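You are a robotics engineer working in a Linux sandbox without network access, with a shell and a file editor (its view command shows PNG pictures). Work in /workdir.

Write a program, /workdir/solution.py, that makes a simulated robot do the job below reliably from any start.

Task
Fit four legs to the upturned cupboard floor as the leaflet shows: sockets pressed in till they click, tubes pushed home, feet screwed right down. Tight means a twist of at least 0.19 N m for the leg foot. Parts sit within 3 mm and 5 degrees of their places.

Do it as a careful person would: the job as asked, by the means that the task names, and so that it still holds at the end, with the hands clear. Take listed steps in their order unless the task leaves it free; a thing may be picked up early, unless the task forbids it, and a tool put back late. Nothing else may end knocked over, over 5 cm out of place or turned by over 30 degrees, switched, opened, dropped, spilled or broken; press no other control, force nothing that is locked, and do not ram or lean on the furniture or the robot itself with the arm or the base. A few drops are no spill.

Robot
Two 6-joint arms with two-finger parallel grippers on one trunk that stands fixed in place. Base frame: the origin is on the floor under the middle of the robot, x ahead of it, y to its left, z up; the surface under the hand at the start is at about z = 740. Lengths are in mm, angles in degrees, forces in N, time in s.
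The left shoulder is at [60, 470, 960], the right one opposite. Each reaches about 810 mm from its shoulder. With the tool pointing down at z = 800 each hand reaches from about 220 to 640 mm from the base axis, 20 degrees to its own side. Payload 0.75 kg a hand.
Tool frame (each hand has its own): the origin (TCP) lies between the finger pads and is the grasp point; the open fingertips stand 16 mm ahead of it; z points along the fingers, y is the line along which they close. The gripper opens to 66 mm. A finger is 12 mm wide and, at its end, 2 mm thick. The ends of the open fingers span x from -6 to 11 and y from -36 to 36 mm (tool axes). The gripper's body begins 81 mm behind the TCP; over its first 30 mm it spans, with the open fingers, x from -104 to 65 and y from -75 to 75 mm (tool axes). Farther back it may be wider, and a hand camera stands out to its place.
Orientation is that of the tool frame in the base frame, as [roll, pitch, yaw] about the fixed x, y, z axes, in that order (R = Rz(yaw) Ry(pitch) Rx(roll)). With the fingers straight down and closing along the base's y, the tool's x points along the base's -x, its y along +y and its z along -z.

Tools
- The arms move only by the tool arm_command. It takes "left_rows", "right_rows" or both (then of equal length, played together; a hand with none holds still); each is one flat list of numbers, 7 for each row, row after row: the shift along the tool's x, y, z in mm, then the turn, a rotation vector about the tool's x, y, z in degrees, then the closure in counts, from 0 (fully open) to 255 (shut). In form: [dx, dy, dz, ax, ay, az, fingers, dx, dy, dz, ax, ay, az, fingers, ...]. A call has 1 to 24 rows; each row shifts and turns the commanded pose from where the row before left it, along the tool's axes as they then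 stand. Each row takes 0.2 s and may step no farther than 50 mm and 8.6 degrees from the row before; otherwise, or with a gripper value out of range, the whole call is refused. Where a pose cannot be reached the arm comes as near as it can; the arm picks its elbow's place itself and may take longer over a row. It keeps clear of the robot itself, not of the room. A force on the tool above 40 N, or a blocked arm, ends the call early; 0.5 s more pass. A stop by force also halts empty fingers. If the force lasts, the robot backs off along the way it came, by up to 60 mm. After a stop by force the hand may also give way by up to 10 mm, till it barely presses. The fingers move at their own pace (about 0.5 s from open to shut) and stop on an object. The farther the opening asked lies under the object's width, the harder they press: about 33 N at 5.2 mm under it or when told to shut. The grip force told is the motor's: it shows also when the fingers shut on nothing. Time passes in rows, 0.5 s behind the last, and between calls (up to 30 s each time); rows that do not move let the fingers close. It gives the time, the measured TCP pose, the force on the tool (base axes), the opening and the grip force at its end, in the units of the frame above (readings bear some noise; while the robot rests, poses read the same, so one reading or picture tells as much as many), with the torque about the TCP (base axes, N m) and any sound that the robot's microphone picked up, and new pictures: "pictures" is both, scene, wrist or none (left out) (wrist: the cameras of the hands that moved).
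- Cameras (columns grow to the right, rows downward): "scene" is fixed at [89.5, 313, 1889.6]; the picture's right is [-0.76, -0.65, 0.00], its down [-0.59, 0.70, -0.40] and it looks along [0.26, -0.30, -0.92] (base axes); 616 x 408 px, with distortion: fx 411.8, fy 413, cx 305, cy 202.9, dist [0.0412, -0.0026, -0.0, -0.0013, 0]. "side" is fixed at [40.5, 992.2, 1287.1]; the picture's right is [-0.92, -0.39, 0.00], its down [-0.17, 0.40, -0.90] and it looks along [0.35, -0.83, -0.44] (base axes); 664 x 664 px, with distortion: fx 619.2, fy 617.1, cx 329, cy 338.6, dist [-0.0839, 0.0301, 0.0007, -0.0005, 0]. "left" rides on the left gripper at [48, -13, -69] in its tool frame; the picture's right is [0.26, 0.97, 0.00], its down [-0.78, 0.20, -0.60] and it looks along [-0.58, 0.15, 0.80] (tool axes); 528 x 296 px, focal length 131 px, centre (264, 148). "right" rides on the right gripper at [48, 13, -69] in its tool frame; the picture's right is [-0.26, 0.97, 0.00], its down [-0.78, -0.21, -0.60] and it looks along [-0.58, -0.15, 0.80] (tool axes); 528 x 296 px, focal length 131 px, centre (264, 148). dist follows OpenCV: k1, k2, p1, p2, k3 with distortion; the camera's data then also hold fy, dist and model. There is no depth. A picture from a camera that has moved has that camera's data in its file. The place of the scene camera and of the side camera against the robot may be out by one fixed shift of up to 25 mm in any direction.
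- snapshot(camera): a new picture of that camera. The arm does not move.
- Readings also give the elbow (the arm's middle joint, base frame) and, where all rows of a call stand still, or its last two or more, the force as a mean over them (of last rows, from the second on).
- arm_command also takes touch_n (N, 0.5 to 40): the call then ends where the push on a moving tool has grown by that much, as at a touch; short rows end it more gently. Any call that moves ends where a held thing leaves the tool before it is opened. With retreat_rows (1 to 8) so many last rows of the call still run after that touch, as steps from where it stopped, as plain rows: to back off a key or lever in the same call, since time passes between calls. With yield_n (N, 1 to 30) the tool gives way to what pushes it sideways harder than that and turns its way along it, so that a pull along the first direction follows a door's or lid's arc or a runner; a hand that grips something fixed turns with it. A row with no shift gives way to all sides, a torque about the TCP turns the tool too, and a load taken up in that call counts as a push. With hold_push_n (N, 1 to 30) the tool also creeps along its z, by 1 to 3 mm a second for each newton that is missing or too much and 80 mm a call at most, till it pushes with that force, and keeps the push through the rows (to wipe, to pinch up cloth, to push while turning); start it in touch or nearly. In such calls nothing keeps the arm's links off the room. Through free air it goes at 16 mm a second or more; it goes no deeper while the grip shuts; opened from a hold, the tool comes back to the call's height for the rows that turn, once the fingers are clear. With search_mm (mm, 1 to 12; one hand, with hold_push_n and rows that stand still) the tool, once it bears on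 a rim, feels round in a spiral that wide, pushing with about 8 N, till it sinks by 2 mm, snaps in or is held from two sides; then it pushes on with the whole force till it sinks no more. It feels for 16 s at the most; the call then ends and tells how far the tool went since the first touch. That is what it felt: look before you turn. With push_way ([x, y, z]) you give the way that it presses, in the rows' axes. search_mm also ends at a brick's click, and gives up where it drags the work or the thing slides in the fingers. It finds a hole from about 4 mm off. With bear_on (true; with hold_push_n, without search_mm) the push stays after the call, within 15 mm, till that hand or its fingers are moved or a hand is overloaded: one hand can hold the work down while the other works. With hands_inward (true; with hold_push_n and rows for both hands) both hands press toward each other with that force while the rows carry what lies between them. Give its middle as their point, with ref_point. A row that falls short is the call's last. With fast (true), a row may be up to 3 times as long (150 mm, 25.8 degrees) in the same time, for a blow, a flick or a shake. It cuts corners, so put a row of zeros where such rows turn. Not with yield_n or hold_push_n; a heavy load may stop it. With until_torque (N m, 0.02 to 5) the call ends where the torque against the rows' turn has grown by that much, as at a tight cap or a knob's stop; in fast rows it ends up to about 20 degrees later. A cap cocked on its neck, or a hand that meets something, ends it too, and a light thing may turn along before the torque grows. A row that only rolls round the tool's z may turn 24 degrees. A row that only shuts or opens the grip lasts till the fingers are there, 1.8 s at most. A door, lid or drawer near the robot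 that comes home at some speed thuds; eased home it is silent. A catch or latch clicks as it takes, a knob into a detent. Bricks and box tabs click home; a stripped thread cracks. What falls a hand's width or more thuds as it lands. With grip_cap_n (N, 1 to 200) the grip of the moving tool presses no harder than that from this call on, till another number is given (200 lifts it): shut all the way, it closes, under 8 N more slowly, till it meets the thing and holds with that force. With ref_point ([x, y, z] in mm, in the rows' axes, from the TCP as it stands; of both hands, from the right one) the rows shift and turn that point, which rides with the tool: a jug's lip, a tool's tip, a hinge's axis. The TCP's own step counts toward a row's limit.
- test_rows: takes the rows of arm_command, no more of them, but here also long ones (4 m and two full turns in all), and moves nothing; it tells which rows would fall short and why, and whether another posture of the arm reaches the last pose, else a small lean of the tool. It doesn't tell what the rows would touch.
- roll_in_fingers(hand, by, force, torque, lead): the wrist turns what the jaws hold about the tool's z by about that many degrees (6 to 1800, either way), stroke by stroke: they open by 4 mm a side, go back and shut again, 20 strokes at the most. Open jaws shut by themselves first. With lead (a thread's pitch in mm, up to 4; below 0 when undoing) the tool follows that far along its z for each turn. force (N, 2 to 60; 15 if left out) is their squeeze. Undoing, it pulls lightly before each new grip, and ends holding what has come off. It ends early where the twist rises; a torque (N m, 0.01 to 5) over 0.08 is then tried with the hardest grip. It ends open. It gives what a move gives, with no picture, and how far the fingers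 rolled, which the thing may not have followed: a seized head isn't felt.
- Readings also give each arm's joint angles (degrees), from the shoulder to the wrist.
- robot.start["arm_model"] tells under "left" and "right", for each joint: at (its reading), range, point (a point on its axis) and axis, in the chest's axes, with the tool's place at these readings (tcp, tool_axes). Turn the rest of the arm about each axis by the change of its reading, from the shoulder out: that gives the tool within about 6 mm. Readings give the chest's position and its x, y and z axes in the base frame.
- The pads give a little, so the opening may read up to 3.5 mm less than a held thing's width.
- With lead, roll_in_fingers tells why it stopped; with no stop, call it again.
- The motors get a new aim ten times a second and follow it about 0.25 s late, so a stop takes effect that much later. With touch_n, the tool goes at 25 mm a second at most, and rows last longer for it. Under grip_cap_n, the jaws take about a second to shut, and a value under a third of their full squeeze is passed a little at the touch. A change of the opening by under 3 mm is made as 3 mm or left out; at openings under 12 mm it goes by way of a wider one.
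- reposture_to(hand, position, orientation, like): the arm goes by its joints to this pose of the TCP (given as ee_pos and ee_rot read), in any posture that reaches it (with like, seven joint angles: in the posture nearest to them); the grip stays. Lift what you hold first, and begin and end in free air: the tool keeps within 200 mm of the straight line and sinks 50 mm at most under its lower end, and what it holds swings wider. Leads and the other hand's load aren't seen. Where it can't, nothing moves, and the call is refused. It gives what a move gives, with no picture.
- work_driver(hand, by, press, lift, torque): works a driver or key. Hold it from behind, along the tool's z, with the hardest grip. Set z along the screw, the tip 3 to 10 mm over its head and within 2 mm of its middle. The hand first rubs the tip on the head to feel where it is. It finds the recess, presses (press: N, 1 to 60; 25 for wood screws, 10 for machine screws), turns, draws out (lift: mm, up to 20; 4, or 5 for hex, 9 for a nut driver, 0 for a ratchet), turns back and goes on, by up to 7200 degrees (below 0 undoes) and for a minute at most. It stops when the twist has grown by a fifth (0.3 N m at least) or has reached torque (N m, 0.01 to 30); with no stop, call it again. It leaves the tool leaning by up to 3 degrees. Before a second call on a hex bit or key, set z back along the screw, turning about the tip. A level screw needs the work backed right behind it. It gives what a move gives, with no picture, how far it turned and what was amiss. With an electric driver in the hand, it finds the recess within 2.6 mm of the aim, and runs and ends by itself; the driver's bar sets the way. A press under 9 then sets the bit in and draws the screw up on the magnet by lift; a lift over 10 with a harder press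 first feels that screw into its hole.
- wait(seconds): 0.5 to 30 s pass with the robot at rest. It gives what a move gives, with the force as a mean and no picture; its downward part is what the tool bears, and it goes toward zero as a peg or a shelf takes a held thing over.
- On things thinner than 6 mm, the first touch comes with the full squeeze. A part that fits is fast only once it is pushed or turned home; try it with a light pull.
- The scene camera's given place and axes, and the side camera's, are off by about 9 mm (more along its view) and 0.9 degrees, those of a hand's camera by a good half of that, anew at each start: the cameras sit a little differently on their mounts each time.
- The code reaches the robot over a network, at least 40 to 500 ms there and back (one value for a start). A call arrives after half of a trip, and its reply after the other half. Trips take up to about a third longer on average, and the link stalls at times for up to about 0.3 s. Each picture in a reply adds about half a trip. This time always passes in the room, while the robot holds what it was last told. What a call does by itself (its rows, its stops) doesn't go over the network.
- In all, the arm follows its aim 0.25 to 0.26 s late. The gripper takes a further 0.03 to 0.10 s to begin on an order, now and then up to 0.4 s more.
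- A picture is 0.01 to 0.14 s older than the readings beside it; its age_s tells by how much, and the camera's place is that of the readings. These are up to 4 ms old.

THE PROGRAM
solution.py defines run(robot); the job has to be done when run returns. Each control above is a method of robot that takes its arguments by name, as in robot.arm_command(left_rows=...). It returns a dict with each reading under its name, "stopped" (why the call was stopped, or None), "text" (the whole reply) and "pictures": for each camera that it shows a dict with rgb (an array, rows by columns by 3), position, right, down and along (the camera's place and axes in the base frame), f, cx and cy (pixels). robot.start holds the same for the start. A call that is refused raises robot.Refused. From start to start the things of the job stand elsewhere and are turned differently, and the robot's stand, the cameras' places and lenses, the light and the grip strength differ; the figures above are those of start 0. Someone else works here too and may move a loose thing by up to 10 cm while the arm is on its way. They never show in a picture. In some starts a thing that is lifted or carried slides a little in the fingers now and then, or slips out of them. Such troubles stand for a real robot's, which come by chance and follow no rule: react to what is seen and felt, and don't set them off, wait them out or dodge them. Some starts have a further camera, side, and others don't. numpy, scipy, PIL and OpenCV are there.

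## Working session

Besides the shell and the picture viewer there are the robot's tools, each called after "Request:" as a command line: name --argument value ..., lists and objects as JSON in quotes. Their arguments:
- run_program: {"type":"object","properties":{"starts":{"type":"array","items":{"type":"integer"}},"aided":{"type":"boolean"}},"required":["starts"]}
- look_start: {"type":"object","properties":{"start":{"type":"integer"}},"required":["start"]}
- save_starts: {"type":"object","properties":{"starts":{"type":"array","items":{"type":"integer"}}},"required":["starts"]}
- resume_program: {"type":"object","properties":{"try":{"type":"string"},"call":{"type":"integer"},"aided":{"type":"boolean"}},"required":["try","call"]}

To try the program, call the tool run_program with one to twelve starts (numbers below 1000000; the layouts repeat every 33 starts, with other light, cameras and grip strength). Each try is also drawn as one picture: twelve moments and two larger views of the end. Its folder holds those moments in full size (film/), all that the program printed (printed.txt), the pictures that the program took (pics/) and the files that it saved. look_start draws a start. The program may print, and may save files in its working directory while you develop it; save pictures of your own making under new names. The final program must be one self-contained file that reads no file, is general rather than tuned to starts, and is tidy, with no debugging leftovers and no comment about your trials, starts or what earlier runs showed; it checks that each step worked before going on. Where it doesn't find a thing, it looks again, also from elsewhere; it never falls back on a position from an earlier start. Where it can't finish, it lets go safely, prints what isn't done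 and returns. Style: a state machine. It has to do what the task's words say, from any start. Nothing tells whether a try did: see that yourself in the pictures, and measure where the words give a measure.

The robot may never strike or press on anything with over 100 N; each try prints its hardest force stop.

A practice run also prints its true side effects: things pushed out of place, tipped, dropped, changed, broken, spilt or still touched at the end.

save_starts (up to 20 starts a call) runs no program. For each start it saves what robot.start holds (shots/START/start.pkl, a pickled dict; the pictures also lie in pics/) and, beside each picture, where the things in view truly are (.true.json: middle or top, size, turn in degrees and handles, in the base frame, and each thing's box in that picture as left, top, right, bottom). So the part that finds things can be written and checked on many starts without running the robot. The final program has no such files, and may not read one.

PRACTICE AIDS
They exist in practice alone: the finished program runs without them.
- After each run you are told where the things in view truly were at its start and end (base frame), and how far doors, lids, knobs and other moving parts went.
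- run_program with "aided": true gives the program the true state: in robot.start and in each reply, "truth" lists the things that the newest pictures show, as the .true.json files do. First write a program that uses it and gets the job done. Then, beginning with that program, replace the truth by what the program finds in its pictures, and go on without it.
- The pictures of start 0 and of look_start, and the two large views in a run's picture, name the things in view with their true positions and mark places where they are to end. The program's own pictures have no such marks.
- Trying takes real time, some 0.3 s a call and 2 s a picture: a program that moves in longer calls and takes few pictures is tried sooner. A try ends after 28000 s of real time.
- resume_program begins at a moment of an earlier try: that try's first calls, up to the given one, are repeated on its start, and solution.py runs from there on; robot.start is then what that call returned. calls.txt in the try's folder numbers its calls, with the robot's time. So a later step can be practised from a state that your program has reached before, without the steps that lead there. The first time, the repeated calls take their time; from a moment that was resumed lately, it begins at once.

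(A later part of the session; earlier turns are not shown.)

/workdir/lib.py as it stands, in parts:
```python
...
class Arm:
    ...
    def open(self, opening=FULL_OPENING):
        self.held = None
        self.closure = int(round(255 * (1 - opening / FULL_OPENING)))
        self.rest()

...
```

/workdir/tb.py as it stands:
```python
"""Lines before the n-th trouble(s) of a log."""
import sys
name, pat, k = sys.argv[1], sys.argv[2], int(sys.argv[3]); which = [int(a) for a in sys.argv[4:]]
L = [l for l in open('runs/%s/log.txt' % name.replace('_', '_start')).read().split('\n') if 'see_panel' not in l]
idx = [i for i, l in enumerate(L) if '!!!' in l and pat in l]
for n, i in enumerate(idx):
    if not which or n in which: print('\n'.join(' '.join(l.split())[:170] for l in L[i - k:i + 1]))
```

```bash
cd /workdir; python3 - <<'E'
import re, glob, numpy as np, collections
d = collections.defaultdict(list)
for f in glob.glob('runs/032*/log.txt'):
    st = ''
    for l in open(f):
        if l.startswith('==='): st = l.split()[1]
        if 'advance<advance_to' in l and st in ('PICK', 'SCREW', 'SLIDE'):
            w = l.split(); x, y = float(w[5]), float(w[6]); r = np.hypot(x - 60, y - (470 if w[2] == 'l' else -470))
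            d[int(r // 50) * 50].append(float(re.search(r' F\s+\S+\s+\S+\s+(\S+)', l).group(1)))
for r in sorted(d): print(r, len(d[r]), np.percentile(d[r], [5, 50, 95, 99, 100]).round(1))
E
python3 tb.py 032_8 'close on the tube' 12; python3 tb.py 032_8 'behind the panel' 6;  python3 tb.py 032_18 'behind the panel' 5 0; python3 tb.py 032_9 'down around' 6; python3 tb.py 032_28 'around the tube' 6
```

```text
250 19 [2.5 3.3 4.  4.2 4.2]
300 37 [2.5 3.2 3.9 4.5 4.6]
350 88 [2.2 3.2 4.  4.2 4.4]
400 374 [2.1 3.  3.8 4.1 4.2]
450 138 [2.1 3.1 3.8 4.  4.7]
500 142 [1.5 2.8 3.8 4.1 4.3]
550 129 [0.2 2.6 3.7 4.1 4.2]
600 16 [0.3 1.9 2.9 2.9 2.9]
650 48 [0.4 3.2 4.1 4.6 4.9]
700 16 [0.8 3.2 4.3 4.7 4.8]
TRUE tube(348,-277,800.0 t0 y66) pane(460,-41,758.0 t0 y-90)
find_parts 0.6s tube(339.2,-282.7,802.2 t2.4) tube(282.3,-192.9,797.0 t0.6)
117 217.3 r hook<settle P 339.4 -281.8 877.3 z 0.4 0.2 q6 5 F 1.9 -0.5 3.7 M 0.15 e [ 0.3 -0.3 -0.0 0.4 -0.1 0.2] g 54.1
118 218.1 r look<pick P 339.3 -281.8 877.2 z 0.3 0.1 q6 5 F 1.4 -0.4 3.0 M 0.11 e [ 0.3 -0.4 0.0 0.4 -0.2 0.2] g 54.1
TRUE tube(348,-277,800.0 t0 y66) pane(460,-41,758.0 t0 y-90)
align_part tube(337.2,-283.4,802.5 t2.3) 54 0.62
119 219.8 r hook<settle P 334.4 -283.0 871.9 z -0.1 0.2 q6 6 F 2.0 0.4 1.8 M 0.05 e [ 0.4 -0.2 -0.3 0.1 0.1 0.0] g 54.1
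120 221.4 r advance<advance_to P 335.4 -282.4 866.4 z 0.1 0.3 q6 6 F 0.7 0.5 3.6 M 0.00 e [ 0.4 0.0 -0.0 0.2 -0.3 0.1] g 54.1
121 222.8 r advance<advance_to P 334.9 -282.7 859.2 z 0.2 0.4 q6 6 F 0.6 0.8 3.6 M 0.00 e [ 0.3 0.0 -0.3 0.2 0.1 0.0] g 54.1
122 224.2 r advance<advance_to P 334.8 -282.6 853.1 z 0.1 0.3 q6 6 F 1.0 -0.2 3.2 M 0.12 e [ 0.3 -0.0 -0.2 0.2 -0.0 0.0] g 54.1
123 225.6 r advance<advance_to P 334.7 -282.6 847.8 z 0.2 0.4 q6 6 F 1.2 -0.8 3.5 M 0.08 e [ 0.3 0.1 -0.3 0.2 0.0 -0.0] g 54.1
124 227.3 r rest<shut P 333.9 -282.5 847.5 z -0.0 0.4 q6 6 F 0.0 -0.6 4.1 M -0.04 e [ 0.3 0.0 -0.3 -0.1 -0.1 0.0] g 28.9
!!! TROUBLE the fingers did not close on the tube as they should
184 326.1 r rest<open P 388.9 -80.4 978.1 z 9.4 11.1 q6 1 F -3.6 -4.0 -0.2 M -0.01 e [ 0.2 -0.4 -1.4 -0.0 0.3 0.1] g 3.1
185 328.3 r travel<go P 598.7 -52.9 796.0 z 21.8 17.5 q6 24 F -5.7 -5.0 2.7 M 0.04 e [-0.2 -1.3 -0.1 0.3 -0.5 -0.1] g 3.1
186 330.5 r hook<settle P 605.0 -55.8 782.0 z 22.3 18.2 q6 24 F -14.1 -10.9 3.2 M -0.02 e [ 0.4 -1.4 0.3 -0.1 -0.8 0.3] g 3.1
187 332.4 r hook<settle P 598.5 -55.1 777.2 z 22.0 17.4 q6 25 F -6.1 -5.6 1.0 M 0.12 e [ 0.3 -1.4 -0.6 0.5 -0.5 -0.0] g 3.1
188 334.6 r hook<settle P 601.3 -52.5 783.0 z 22.2 18.3 q6 24 F -9.5 -8.4 0.8 M -0.06 e [ 0.4 -1.4 -0.8 0.0 -0.2 0.0] g 3.1
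189 336.2 r advance<advance_to P 602.9 -50.7 781.2 z 22.6 18.7 q6 24 F -6.8 -4.2 3.1 M -0.10 e [ 0.4 -1.0 -0.4 -0.1 -0.4 0.1] g 3.1
!!! TROUBLE the fingers did not get down behind the panel
549 1001.5 l rest<open P 361.0 76.6 973.8 z 8.5 -11.0 q6 2 F 4.1 -5.3 -0.5 M -0.01 e [-0.1 -1.8 -0.0 -0.0 -0.3 -0.1] g 3.8
550 1004.0 l travel<go P 570.4 -9.4 797.6 z 23.4 -23.1 q6 -20 F -13.0 11.8 2.3 M -0.09 e [-0.1 -0.2 -1.8 0.1 -0.2 -0.5] g 3.8
551 1006.1 l hook<settle P 572.7 -15.3 780.3 z 23.9 -23.9 q6 -21 F -13.7 11.6 4.0 M -0.01 e [ 0.2 -0.5 -1.4 0.3 -0.3 -0.2] g 3.8
552 1007.4 l trim<settle P 574.8 -13.4 780.4 z 24.4 -23.4 q6 -21 F -10.0 8.7 2.6 M 0.01 e [ 0.2 -0.5 -1.4 0.1 0.3 -0.1] g 3.8
553 1008.9 l advance<advance_to P 577.1 -15.0 778.7 z 25.0 -23.8 q6 -21 F 2.8 -2.1 2.8 M -0.04 e [ 0.2 -0.2 -1.2 -0.0 0.2 -0.1] g 3.8
!!! TROUBLE the fingers did not get down behind the panel
313 652.4 r trim<settle P 441.6 -59.6 819.5 z 0.0 -0.5 q6 3 F -6.8 -7.6 1.4 M 0.00 e [ 0.1 -1.0 -0.3 -0.2 -0.3 0.2] g 59.2
314 653.8 r trim<settle P 443.8 -57.9 819.6 z 0.7 -0.1 q6 3 F 0.7 0.4 1.3 M 0.06 e [ 0.0 -0.9 -0.3 0.1 0.1 0.1] g 59.2
315 655.2 r trim<settle P 441.9 -59.9 818.2 z 0.2 -0.5 q6 3 F 1.3 0.8 0.1 M 0.09 e [ 0.0 -1.0 -0.6 0.3 0.2 0.2] g 59.2
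316 656.7 r trim<settle P 442.4 -58.4 818.3 z 0.4 -0.1 q6 3 F -0.6 -1.6 0.7 M 0.01 e [ 0.0 -1.0 -0.6 0.3 0.0 0.1] g 59.2
317 658.4 r advance<advance_to P 443.7 -56.7 816.3 z 0.9 0.4 q6 3 F 0.9 1.7 2.7 M 0.03 e [ 0.0 -0.5 -0.4 0.3 0.1 0.1] g 59.2
318 660.0 r advance<advance_to P 443.8 -56.4 810.8 z 1.0 0.4 q6 3 F 0.1 -0.7 2.9 M 0.02 e [ 0.0 -0.4 -0.4 0.3 0.1 0.1] g 59.2
!!! TROUBLE the fingers did not get down around the socket
align_part tube(346.6,2.7,815.5 t0.3) 126 1.00
410 696.9 l trim<settle P 345.7 4.0 883.9 z -0.1 0.3 q6 -1 F -3.2 4.4 0.7 M 0.05 e [ 0.2 -0.5 -0.8 0.2 0.0 0.3] g 54.1
411 698.0 l trim<settle P 346.3 3.6 883.3 z 0.0 0.3 q6 -1 F -7.9 11.5 -1.1 M 0.07 e [ 0.2 -0.7 -0.5 0.1 -0.4 0.3] g 54.1
412 699.4 l advance<advance_to P 348.1 1.7 879.0 z 0.5 -0.4 q6 -1 F 1.9 -3.4 2.2 M 0.11 e [ 0.1 -0.4 -0.5 0.1 0.1 0.2] g 54.1
413 700.6 l trim<advance_to P 345.7 3.3 875.8 z -0.1 -0.0 q6 -1 F 2.6 -5.0 1.8 M 0.11 e [ 0.1 -0.5 -0.9 0.1 0.6 0.2] g 54.1
414 702.0 l advance<advance_to P 346.9 2.5 871.6 z 0.2 -0.3 q6 -1 F 1.4 -2.0 3.9 M 0.03 e [ 0.1 -0.3 -0.6 -0.0 0.1 0.2] g 54.1
!!! TROUBLE the fingers did not get down around the tube
```

```bash
cd /workdir; awk '/=== FIT/{n=NR} /!!! TROUBLE the socket does not/{print n; exit}' runs/032_start8/log.txt > /tmp/n; n=$(cat /tmp/n); sed -n "$((n-4)),$((n+42))p" runs/032_start8/log.txt | tr -s ' ' | sed 's/ e \[.*\] g/ g/; s/array//g' | cut -c1-150
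```

```text
 282 499.1 l trim<advance_to P 420.0 244.7 787.8 z -0.9 0.2 q6 -18 F -1.8 0.9 2.0 M 0.00 g 60.2 
 283 500.5 l advance<advance_to P 420.8 243.2 783.8 z -0.7 -0.2 q6 -18 F -0.6 0.5 3.0 M 0.06 g 60.2 
 284 502.2 l rest<shut P 421.0 243.5 783.2 z -0.5 -0.2 q6 -18 F -1.2 0.0 4.0 M 0.05 g 38.1 
 285 504.3 l advance<pick P 420.5 243.9 814.1 z -0.7 0.1 q6 -18 F -0.4 -1.5 -5.2 M 0.00 g 38.1 
=== FIT call 285 t 504 
 286 506.4 l travel<go P 324.2 117.8 821.5 z -0.1 0.3 q6 6 F -5.0 7.4 0.3 M 0.10 g 38.1 
 287 507.1 l look<see_target P 324.1 117.8 821.0 z -0.2 0.4 q6 6 F -5.2 6.6 1.3 M 0.09 g 38.1 
 TRUE sock(329,120,801.5 t0 y-135) pane(413,-41,758.0 t0 y-91)
 see_load 0.0s (([-0.2, 0.2, 19.8]), ([0.6, 0.0]), 'sock(324.3,117.8,801.2 t0.2)', 'share 1.00')
 see_panel 0.1s (([403.3, -30.3, 759.8]), ([ 0.1, -0.2, -0.6]))
 288 509.5 l hook<settle P 320.7 114.1 810.0 z -0.0 0.1 q6 5 F 0.1 -0.3 1.5 M 0.04 g 38.1 
 289 510.4 l look<see_target P 320.7 114.2 809.8 z -0.0 0.1 q6 5 F 0.4 -0.9 2.4 M 0.03 g 38.1 
 TRUE sock(326,117,790.5 t0 y-135) pane(413,-41,758.0 t0 y-91)
 see_load 0.0s (([-0.2, 0.3, 19.8]), ([0.6, 0.0]), 'sock(321.0,114.2,790.1 t0.5)', 'share 1.00')
 see_panel 0.2s (([403.0, -30.6, 760.1]), ([ 0.0, -0.2, -0.7]))
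 290 511.8 l trim<settle P 319.3 116.6 808.9 z -0.3 0.6 q6 5 F 0.6 -1.7 1.6 M 0.06 g 38.1 
 291 513.0 l trim<settle P 318.1 115.7 808.4 z -0.7 0.3 q6 6 F -1.1 0.2 1.8 M 0.07 g 38.1 
 292 514.1 l trim<settle P 319.7 116.5 806.9 z -0.3 0.6 q6 6 F -3.0 4.0 1.3 M -0.07 g 38.1 
 293 515.3 l trim<settle P 319.5 115.7 807.0 z -0.4 0.3 q6 6 F -2.8 3.2 1.7 M -0.03 g 38.1 
 294 516.5 l advance<advance_to P 320.3 114.6 806.9 z -0.2 0.1 q6 6 F -0.9 0.7 3.0 M -0.06 g 38.1 
 295 517.7 l trim<advance_to P 319.8 115.1 805.8 z -0.2 0.1 q6 6 F 0.3 -1.1 2.3 M -0.06 g 38.1 
 296 518.9 l advance<advance_to P 319.3 116.2 801.6 z -0.5 0.5 q6 6 F -2.3 3.4 2.3 M -0.08 g 38.1 
 297 520.1 l trim<advance_to P 321.1 113.8 801.3 z 0.0 -0.2 q6 6 F 0.5 -0.7 1.8 M -0.06 g 38.1 
 298 521.3 l advance<advance_to P 321.7 113.2 801.0 z 0.1 -0.4 q6 6 F 0.4 -0.4 3.0 M -0.12 g 38.1 
 299 522.7 l advance<advance_to P 321.7 112.9 797.7 z 0.2 -0.4 q6 6 F -0.2 0.9 5.7 M -0.08 g 38.1 
 300 523.9 l advance<advance_to P 321.8 112.9 797.6 z 0.2 -0.5 q6 6 F -1.5 0.2 11.5 M -0.07 g 38.1 
 301 525.4 l press<press_socket P 321.9 112.9 797.6 z 0.2 -0.4 q6 6 F -2.1 2.4 12.8 M -0.11 g 38.1 
 302 527.0 l press<press_socket P 322.0 112.8 797.5 z 0.0 -0.3 q6 6 F -2.4 3.1 20.8 M 0.01 g 38.1 
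 303 528.6 l press<press_socket P 322.2 112.5 797.1 z 0.1 -0.5 q6 6 F -0.7 0.0 26.3 M 0.00 g 38.1 
 304 530.2 l press<press_socket P 322.2 112.5 797.1 z 0.1 -0.5 q6 6 F 0.4 -2.0 29.1 M 0.04 g 38.1 
 305 531.8 l press<press_socket P 322.5 112.5 796.9 z 0.2 -0.6 q6 6 F 1.5 -1.7 36.2 M 0.02 g 38.1 
 306 532.9 l shove<press_socket P 321.8 113.2 795.8 z 0.1 -0.2 q6 6 F -2.3 2.9 -0.5 M -0.03 g 38.1 stopped in row 2 (left hand): the force on the tool
 307 535.1 l press<press_socket P 322.0 112.8 795.5 z 0.2 -0.5 q6 6 F 3.4 -4.4 17.5 M -0.01 g 38.1 
 308 536.7 l press<press_socket P 322.0 112.8 795.5 z 0.3 -0.5 q6 6 F 2.0 -2.4 20.0 M -0.01 g 38.1 
 309 538.2 l press<press_socket P 322.0 112.8 795.3 z 0.1 -0.5 q6 6 F -1.3 2.3 30.9 M 0.01 g 38.1 
 310 539.9 l press<press_socket P 322.0 112.8 795.2 z 0.1 -0.5 q6 6 F 1.1 -1.4 34.6 M 0.04 g 38.1 
 311 540.9 l shove<press_socket P 320.8 114.5 791.4 z -0.2 0.1 q6 6 F -3.1 2.9 0.7 M -0.01 g 38.2 stopped in row 2 (left hand): the force on the tool 
 312 542.0 l relax<fit P 320.7 114.0 792.0 z -0.3 -0.0 q6 6 F 0.0 2.2 -3.4 M 0.01 g 38.1 
 313 544.0 l advance<fit P 321.5 112.5 816.8 z 0.2 -0.6 q6 6 F 0.0 -0.5 -5.2 M 0.04 g 38.1 
 314 544.9 l look<see_target P 321.6 112.3 817.1 z 0.2 -0.6 q6 6 F 0.1 -0.1 -5.1 M 0.03 g 38.1 
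 TRUE sock(327,114,804.0 t1 y-135) pane(413,-41,758.0 t0 y-91)
 see_load 0.0s (([-1.2, 0.2, 13.4]), ([ 0.1, -0.0]), 'sock(322.4,111.2,803.7 t0.8)', 'share 1.00')
 see_panel 0.1s (([402.8, -30.7, 760.1]), ([ 0.1, -0.2, -0.7]))
 315 547.0 l hook<settle P 319.3 113.9 805.4 z 0.5 -0.6 q6 5 F -0.6 -1.7 2.2 M 0.12 g 38.1 
 316 549.0 l hook<settle P 320.6 117.3 800.5 z -0.2 0.1 q6 6 F 0.7 -1.1 2.1 M 0.10 g 38.1 
 317 550.2 l trim<settle P 318.3 118.0 799.4 z -0.8 0.3 q6 6 F -1.7 1.9 1.9 M -0.03 g 38.1 
 318 551.4 l trim<settle P 319.5 115.2 799.0 z -0.5 -0.4 q6 6 F -0.3 -0.3 2.3 M 0.03 g 38.1 
```

```bash
cd /workdir && ls && wc -l src/*.py && cat src/g_arm.py
```

```text
aj.py
an1.py
an2.py
an3.py
build.sh
cal0.pkl
cal24.pkl
calfits.pkl
d1.py
d2.py
d3.py
d4.py
ed.py
ex1.py
ex2.py
ex_core.py
geo.py
kin.py
lay.py
leaf.py
lib.py
maps.pkl
mont.py
pics
runs
rv.py
s2.py
s3.py
s4.py
s5.py
shots
show.py
sim.py
solution.py
src
start0
t1.py
t10.py
t11.py
t12.py
t13.py
t14.py
t15.py
t16.py
t17.py
t2.py
t3.py
t4.py
t5.py
t6.py
t7.py
t8.py
t9.py
tb.py
thr.py
tr.py
v
ws24.pkl
   124 src/a_geometry.py
    59 src/b_kinematics.py
   295 src/c_view.py
   219 src/d_parts.py
    77 src/e_calibration.py
   268 src/f_survey.py
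   271 src/g_arm.py
   369 src/h_planning.py
   409 src/i_skills.py
   216 src/j_job.py
    96 src/z_debug.py
  2403 total


# ---------------------------------------------------------------------------------------------
# Moving an arm
# ---------------------------------------------------------------------------------------------

# What the microphone tells when a socket clicks in and when it is levered out.
CLICK, UNCLICK = "snap", "pop"


class Trouble(Exception):
    """A step did not go as planned."""


class Stopped(Trouble):
    """The robot ended a move early."""


class Arm:
    """Steers one arm in its joints, making up for their play, sag and softness.

    aim holds the joint angles of the commanded pose and q the measured ones. A joint follows its
    aim only once the friction is overcome; sense tells which way each one was last drawn.
    """

    PLAY = np.array([0.6, 1.1, 1.0, 0.25, 0.4, 0.6])
    SAG = np.array([0.0, -0.9, -0.3, 0.0, 0.0, 0.0])
    STIFFNESS = np.array([4.1, 4.1, 4.1, 1.5, 1.5, 1.0])

    def __init__(self, robot, side):
        self.robot, self.side = robot, side
        self.sign = 1 if side == "left" else -1
        self.shoulder = np.add(robot.start["chest position"], robot.start["arm_model"][side]["point"][1])
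        self.held, self.closure, self.sound = None, 0, None
        self.read(robot.start)
        mount = inverse(forward(self.shoulder, self.q)) @ camera_pose(robot.start["pictures"][side])
        self.calibration = Calibration(self.shoulder, mount)
        self.aim, self.sense, self.slack = self.q.copy(), np.zeros(6), np.zeros(6)

    @property
    def tool(self):
        return self.calibration.tool(self.q)

    @property
    def load(self):
        """The held part in the base frame."""
        return self.held.moved(self.tool)

    @property
    def tip(self):
        """The lower end of the held part in the tool's frame."""
        return transform(self.held.frame, UP * SHAPES[self.held.kind][0, 1])

    @property
    def grips(self):
        return self.closure == 255 and self.opening > 20

    def tool_for(self, target):
        """The nearest tool pose in which the held part is at a target."""
        return motion_between(self.load, target) @ self.tool

    def read(self, reply):
        def value(name):
            return reply[f"{self.side}_{name}"]
        rotation = Rotation.from_euler("xyz", value("ee_rot"), degrees=True).as_matrix()
        self.q = backward(self.shoulder, pose(rotation, value("ee_pos")))
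        self.force = np.array(reply.get(f"{self.side}_mean force", value("wrist_force")))
        self.opening, self.readings = value("finger_gap"), value("joint angles")
        for sound in (CLICK, UNCLICK):
            if sound in str(reply.get("heard", "")):
                self.sound = sound

    def send(self, rows, **options):
        reply = self.robot.arm_command(**{f"{self.side}_rows": [float(x) for x in np.ravel(rows)]}, **options)
        self.read(reply)
        if "stopped in row" in (reply["stopped"] or ""):
            self.aim, self.sense, self.slack = self.q.copy(), np.zeros(6), self.SAG
            raise Stopped(reply["stopped"])
        if self.held and not self.grips:
            raise Trouble(f"the {self.held.kind} slipped out of the {self.side} hand")
        return reply

    def rows_to(self, goal, step):
        """Rows that take the aim to the goal, evenly in the joints and at most step mm apart."""
        rolling = np.abs(goal - self.aim)[:5].max() < 1e-6
        for count in itertools.count(1):
            frames = [forward(self.shoulder, q) for q in np.linspace(self.aim, goal, count + 1)]
            moves = [inverse(a) @ b for a, b in zip(frames, frames[1:])]
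            rows = np.array([[*move[:3, 3], *to_rotvec(move[:3, :3]), self.closure] for move in moves])
            if (np.linalg.norm(rows[:, :3], axis=1).max() <= step
                    and np.linalg.norm(rows[:, 3:6], axis=1).max() <= (23.0 if rolling else 8.4)):
                break
        if rolling:
            rows[:, :5] = 0.0
        self.aim = np.array(goal)
        return list(rows)

    def follow(self, aims, step, rest=1, **options):
        """Plays a series of aims and then some rows at rest."""
        rows = [row for aim in aims for row in self.rows_to(aim, step)] + [[0] * 6 + [self.closure]] * rest
        while len(rows) > 24:
            self.send(rows[:22])
            rows = rows[22:]
        return self.send(rows, **options)

    def anchor(self):
        """Makes the robot's commanded pose equal to the aim; for use in free air."""
        frame = forward(self.shoulder, self.aim)
        angles = Rotation.from_matrix(frame[:3, :3]).as_euler("xyz", degrees=True)
        self.read(self.robot.reposture_to(hand=self.side, position=frame[:3, 3].tolist(),
                                          orientation=angles.tolist(), like=list(self.readings)))

    def travel(self, route):
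        """Goes through free air by way of some postures."""
        self.follow([q + self.SAG for q in route], 32 if self.held else 45)
        self.sense, self.slack = np.zeros(6), self.SAG

    def sense_for(self, q, way):
        change = self.calibration.joints(shifted(self.calibration.tool(q), 10 * unit(way))) - q
        return np.where(change < -0.03, -1.0, 1.0)

    def turn_round(self, changes):
        """How far the aims have to move before the joints follow these changes."""
        sense = np.where(np.abs(changes) > 0.1, np.sign(changes), self.sense)
        taken_up = (sense - self.sense) * self.PLAY / 2
        self.sense, self.slack = sense, self.slack + taken_up
        return taken_up

    def hook(self, target, sense):
        """Moves the joints to a target so that each arrives in the given sense."""
        error = target - self.q
        ahead = error * sense
        hooked = (self.sense != sense) | (ahead < -0.06)
        unknown = self.PLAY * (self.sense != sense) * np.where(self.sense == 0, 0.3, 0.8)
        goal = self.aim + np.where(hooked | (ahead > 0), error, 0) + sense * unknown
        start = np.where(hooked & (ahead < 1.6 * self.PLAY), goal - sense * 1.6 * self.PLAY, self.aim)
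        shares = ([0, 0] if np.any(start != self.aim) else []) + [0.45, 0.75, 0.92, 1]
        self.follow([start + (goal - start) * share for share in shares], 12)
        self.sense = sense

    def trim(self, tip, offset):
        """Shifts a point of the tool a little by the wrist joints alone, which have the least play."""
        here = transform(self.tool, tip)
        slopes = [transform(self.calibration.tool(self.q + step), tip) - here for step in np.eye(6)[3:5]]
        changes = np.r_[0, 0, 0, np.linalg.lstsq(np.transpose(slopes), offset, rcond=None)[0], 0]
        self.follow([self.aim + changes + self.turn_round(changes) / 2], 12, rest=2)

    def settle(self, tool, way=-UP, tip=(0, 0, 0), tolerance=1.0):
        """Brings a point of the tool onto its line of approach, with the play taken up for that way."""
        target = self.calibration.joints(tool)
        sense = self.sense_for(target, way)
        for _ in range(5):
            miss = transform(self.tool, tip) - transform(tool, tip)
            along = miss @ unit(way)
            aside = miss - along * unit(way)
            if (not np.array_equal(sense[:3], self.sense[:3]) or np.linalg.norm(aside) > 3.2 or abs(along) > 4.0
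                    or angle_between(self.tool[:3, 2], tool[:3, 2]) > 1.5):
                self.hook(target, sense)
            elif np.linalg.norm(aside) > tolerance:
                self.trim(tip, -aside)
            else:
                break
        self.slack = self.aim - self.q

    def advance(self, offset, step=4.0, force=(0, 0, 0)):
        """Shifts the tool a short way in a straight line, on which it builds up a force."""
        here, count = self.tool, int(np.ceil(np.linalg.norm(offset) / 15))
        changes = [self.calibration.joints(shifted(here, np.multiply(offset, k / count))) - self.q
                   + self.give(force) * k / count for k in range(1, count + 1)]
        taken_up = self.turn_round(changes[-1])
        self.follow([self.aim + taken_up + change for change in [0] + changes], step)

    def advance_to(self, tool, way, stage, tip=(0, 0, 0), tolerance=1.5):
        """Steers a point of the tool to its place in stages, until it is there or held up; gives the miss."""
        def miss():
            return transform(tool, tip) - transform(self.tool, tip)

        behind = 0.0
        for _ in range(14):
            rest = miss() @ way
            if rest < 1.5 or behind > 6.0 or self.force[2] > 15.0:
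                break
            length = rest / np.ceil(rest / stage)
            self.advance(way * length)
            behind += miss() @ way - (rest - length)
            aside = miss() - (miss() @ way) * way
            if behind < 4.5 and np.linalg.norm(aside) > tolerance:
                self.trim(tip, aside)
        return np.linalg.norm(miss())

    def lower(self, distance):
        """Goes straight down until the tool is held up, so far at the most."""
        self.advance_to(shifted(self.tool, -UP * distance), -UP, 5.0, tolerance=np.inf)

    def stir(self, angle):
        """Swings the wrist in a spiral, out to an angle and back."""
        turns = np.linspace(0, 1, 23)[1:]
        radii = angle * np.interp(turns, (0, 0.1, 0.55, 0.85, 1), (0, 0.5, 1, 1, 0))
        swings = [(0, 0, 0, *heading(1100 * turn)[:2] * radius, 0) for turn, radius in zip(turns, radii)]
        self.follow(self.aim + np.array(swings), 12, rest=2)

    def give(self, force, q=None):
        """How far the aim has to lead the joints for the tool to exert a force."""
        return joint_torques(self.shoulder, self.q if q is None else q, force) / self.STIFFNESS

    def press(self, *levels, until=None):
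        """Presses straight down until the force reads each level in turn, or until a sound is heard."""
        start, lead = self.tool, self.give(-UP)
        for newtons in np.repeat(levels, 3):
            missing = min(newtons - self.force[2], 38.0 - np.linalg.norm(self.force))
            if missing > 2.0 and not (until and self.sound == until):
                exerted = lead @ (self.aim - self.q - self.slack) / (lead @ lead)
                sunk = self.calibration.joints(shifted(start, UP * (self.tool[2, 3] - start[2, 3])))
                goal = sunk + self.slack + lead * (exerted + 0.9 * missing)
                self.follow(np.linspace(self.aim, goal, 4)[1:], 6, rest=2)

    def shove(self, newtons):
        """Adds a short push to a press; the robot's force limit ends it."""
        with contextlib.suppress(Stopped):
            self.follow([self.aim + self.give(-UP * newtons)], 50)

    def drag(self, goal, force):
        """Draws the tool to a place in stages, each of which makes up for the last, while it exerts a force."""
        start = self.tool[:3, 3]
        length = np.linalg.norm(goal - start)
        for done in [*np.arange(18, length - 10, 30), length, length]:
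            offset = start + unit(goal - start) * done - self.tool[:3, 3]
            if np.linalg.norm(offset) > 2.0:
                self.advance(offset, 5, force)
                force = 0 * force

    def relax(self):
        """Takes all load off the tool without moving it."""
        self.follow([self.q + self.slack - self.sense * self.PLAY / 2], 6)
        self.slack = self.slack - self.sense * self.PLAY / 2
        self.sense = np.zeros(6)

    def roll(self, angle):
        self.follow([self.aim + (0, 0, 0, 0, 0, angle)], 1, rest=2)

    def twist(self, angle, torque):
        """Rolls from a slack wrist; tells whether the torque grew by so much before the angle was made."""
        self.roll(self.q[5] - self.aim[5])
        try:
            self.follow([self.aim + (0, 0, 0, 0, 0, share * angle) for share in (0.2, 0.4, 0.6, 0.8, 1)], 1, rest=2,
                        until_torque=torque)
        except Stopped as stop:
            if "torque grew" in str(stop):
                return True
            raise
        return False

    def rest(self):
        self.follow([], 0, rest=2)

    def open(self, opening=FULL_OPENING):
        self.held = None
        self.closure = int(round(255 * (1 - opening / FULL_OPENING)))
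        self.rest()

    def shut(self):
        self.closure = 255
        self.rest()

    def picture(self):
        return self.follow([], 0, pictures="wrist")["pictures"][self.side]

    def look(self):
        view = View(self.picture(), self.calibration.camera(self.q))
        view.block_hand(self.tool, self.opening, 1.5)
        return view
```

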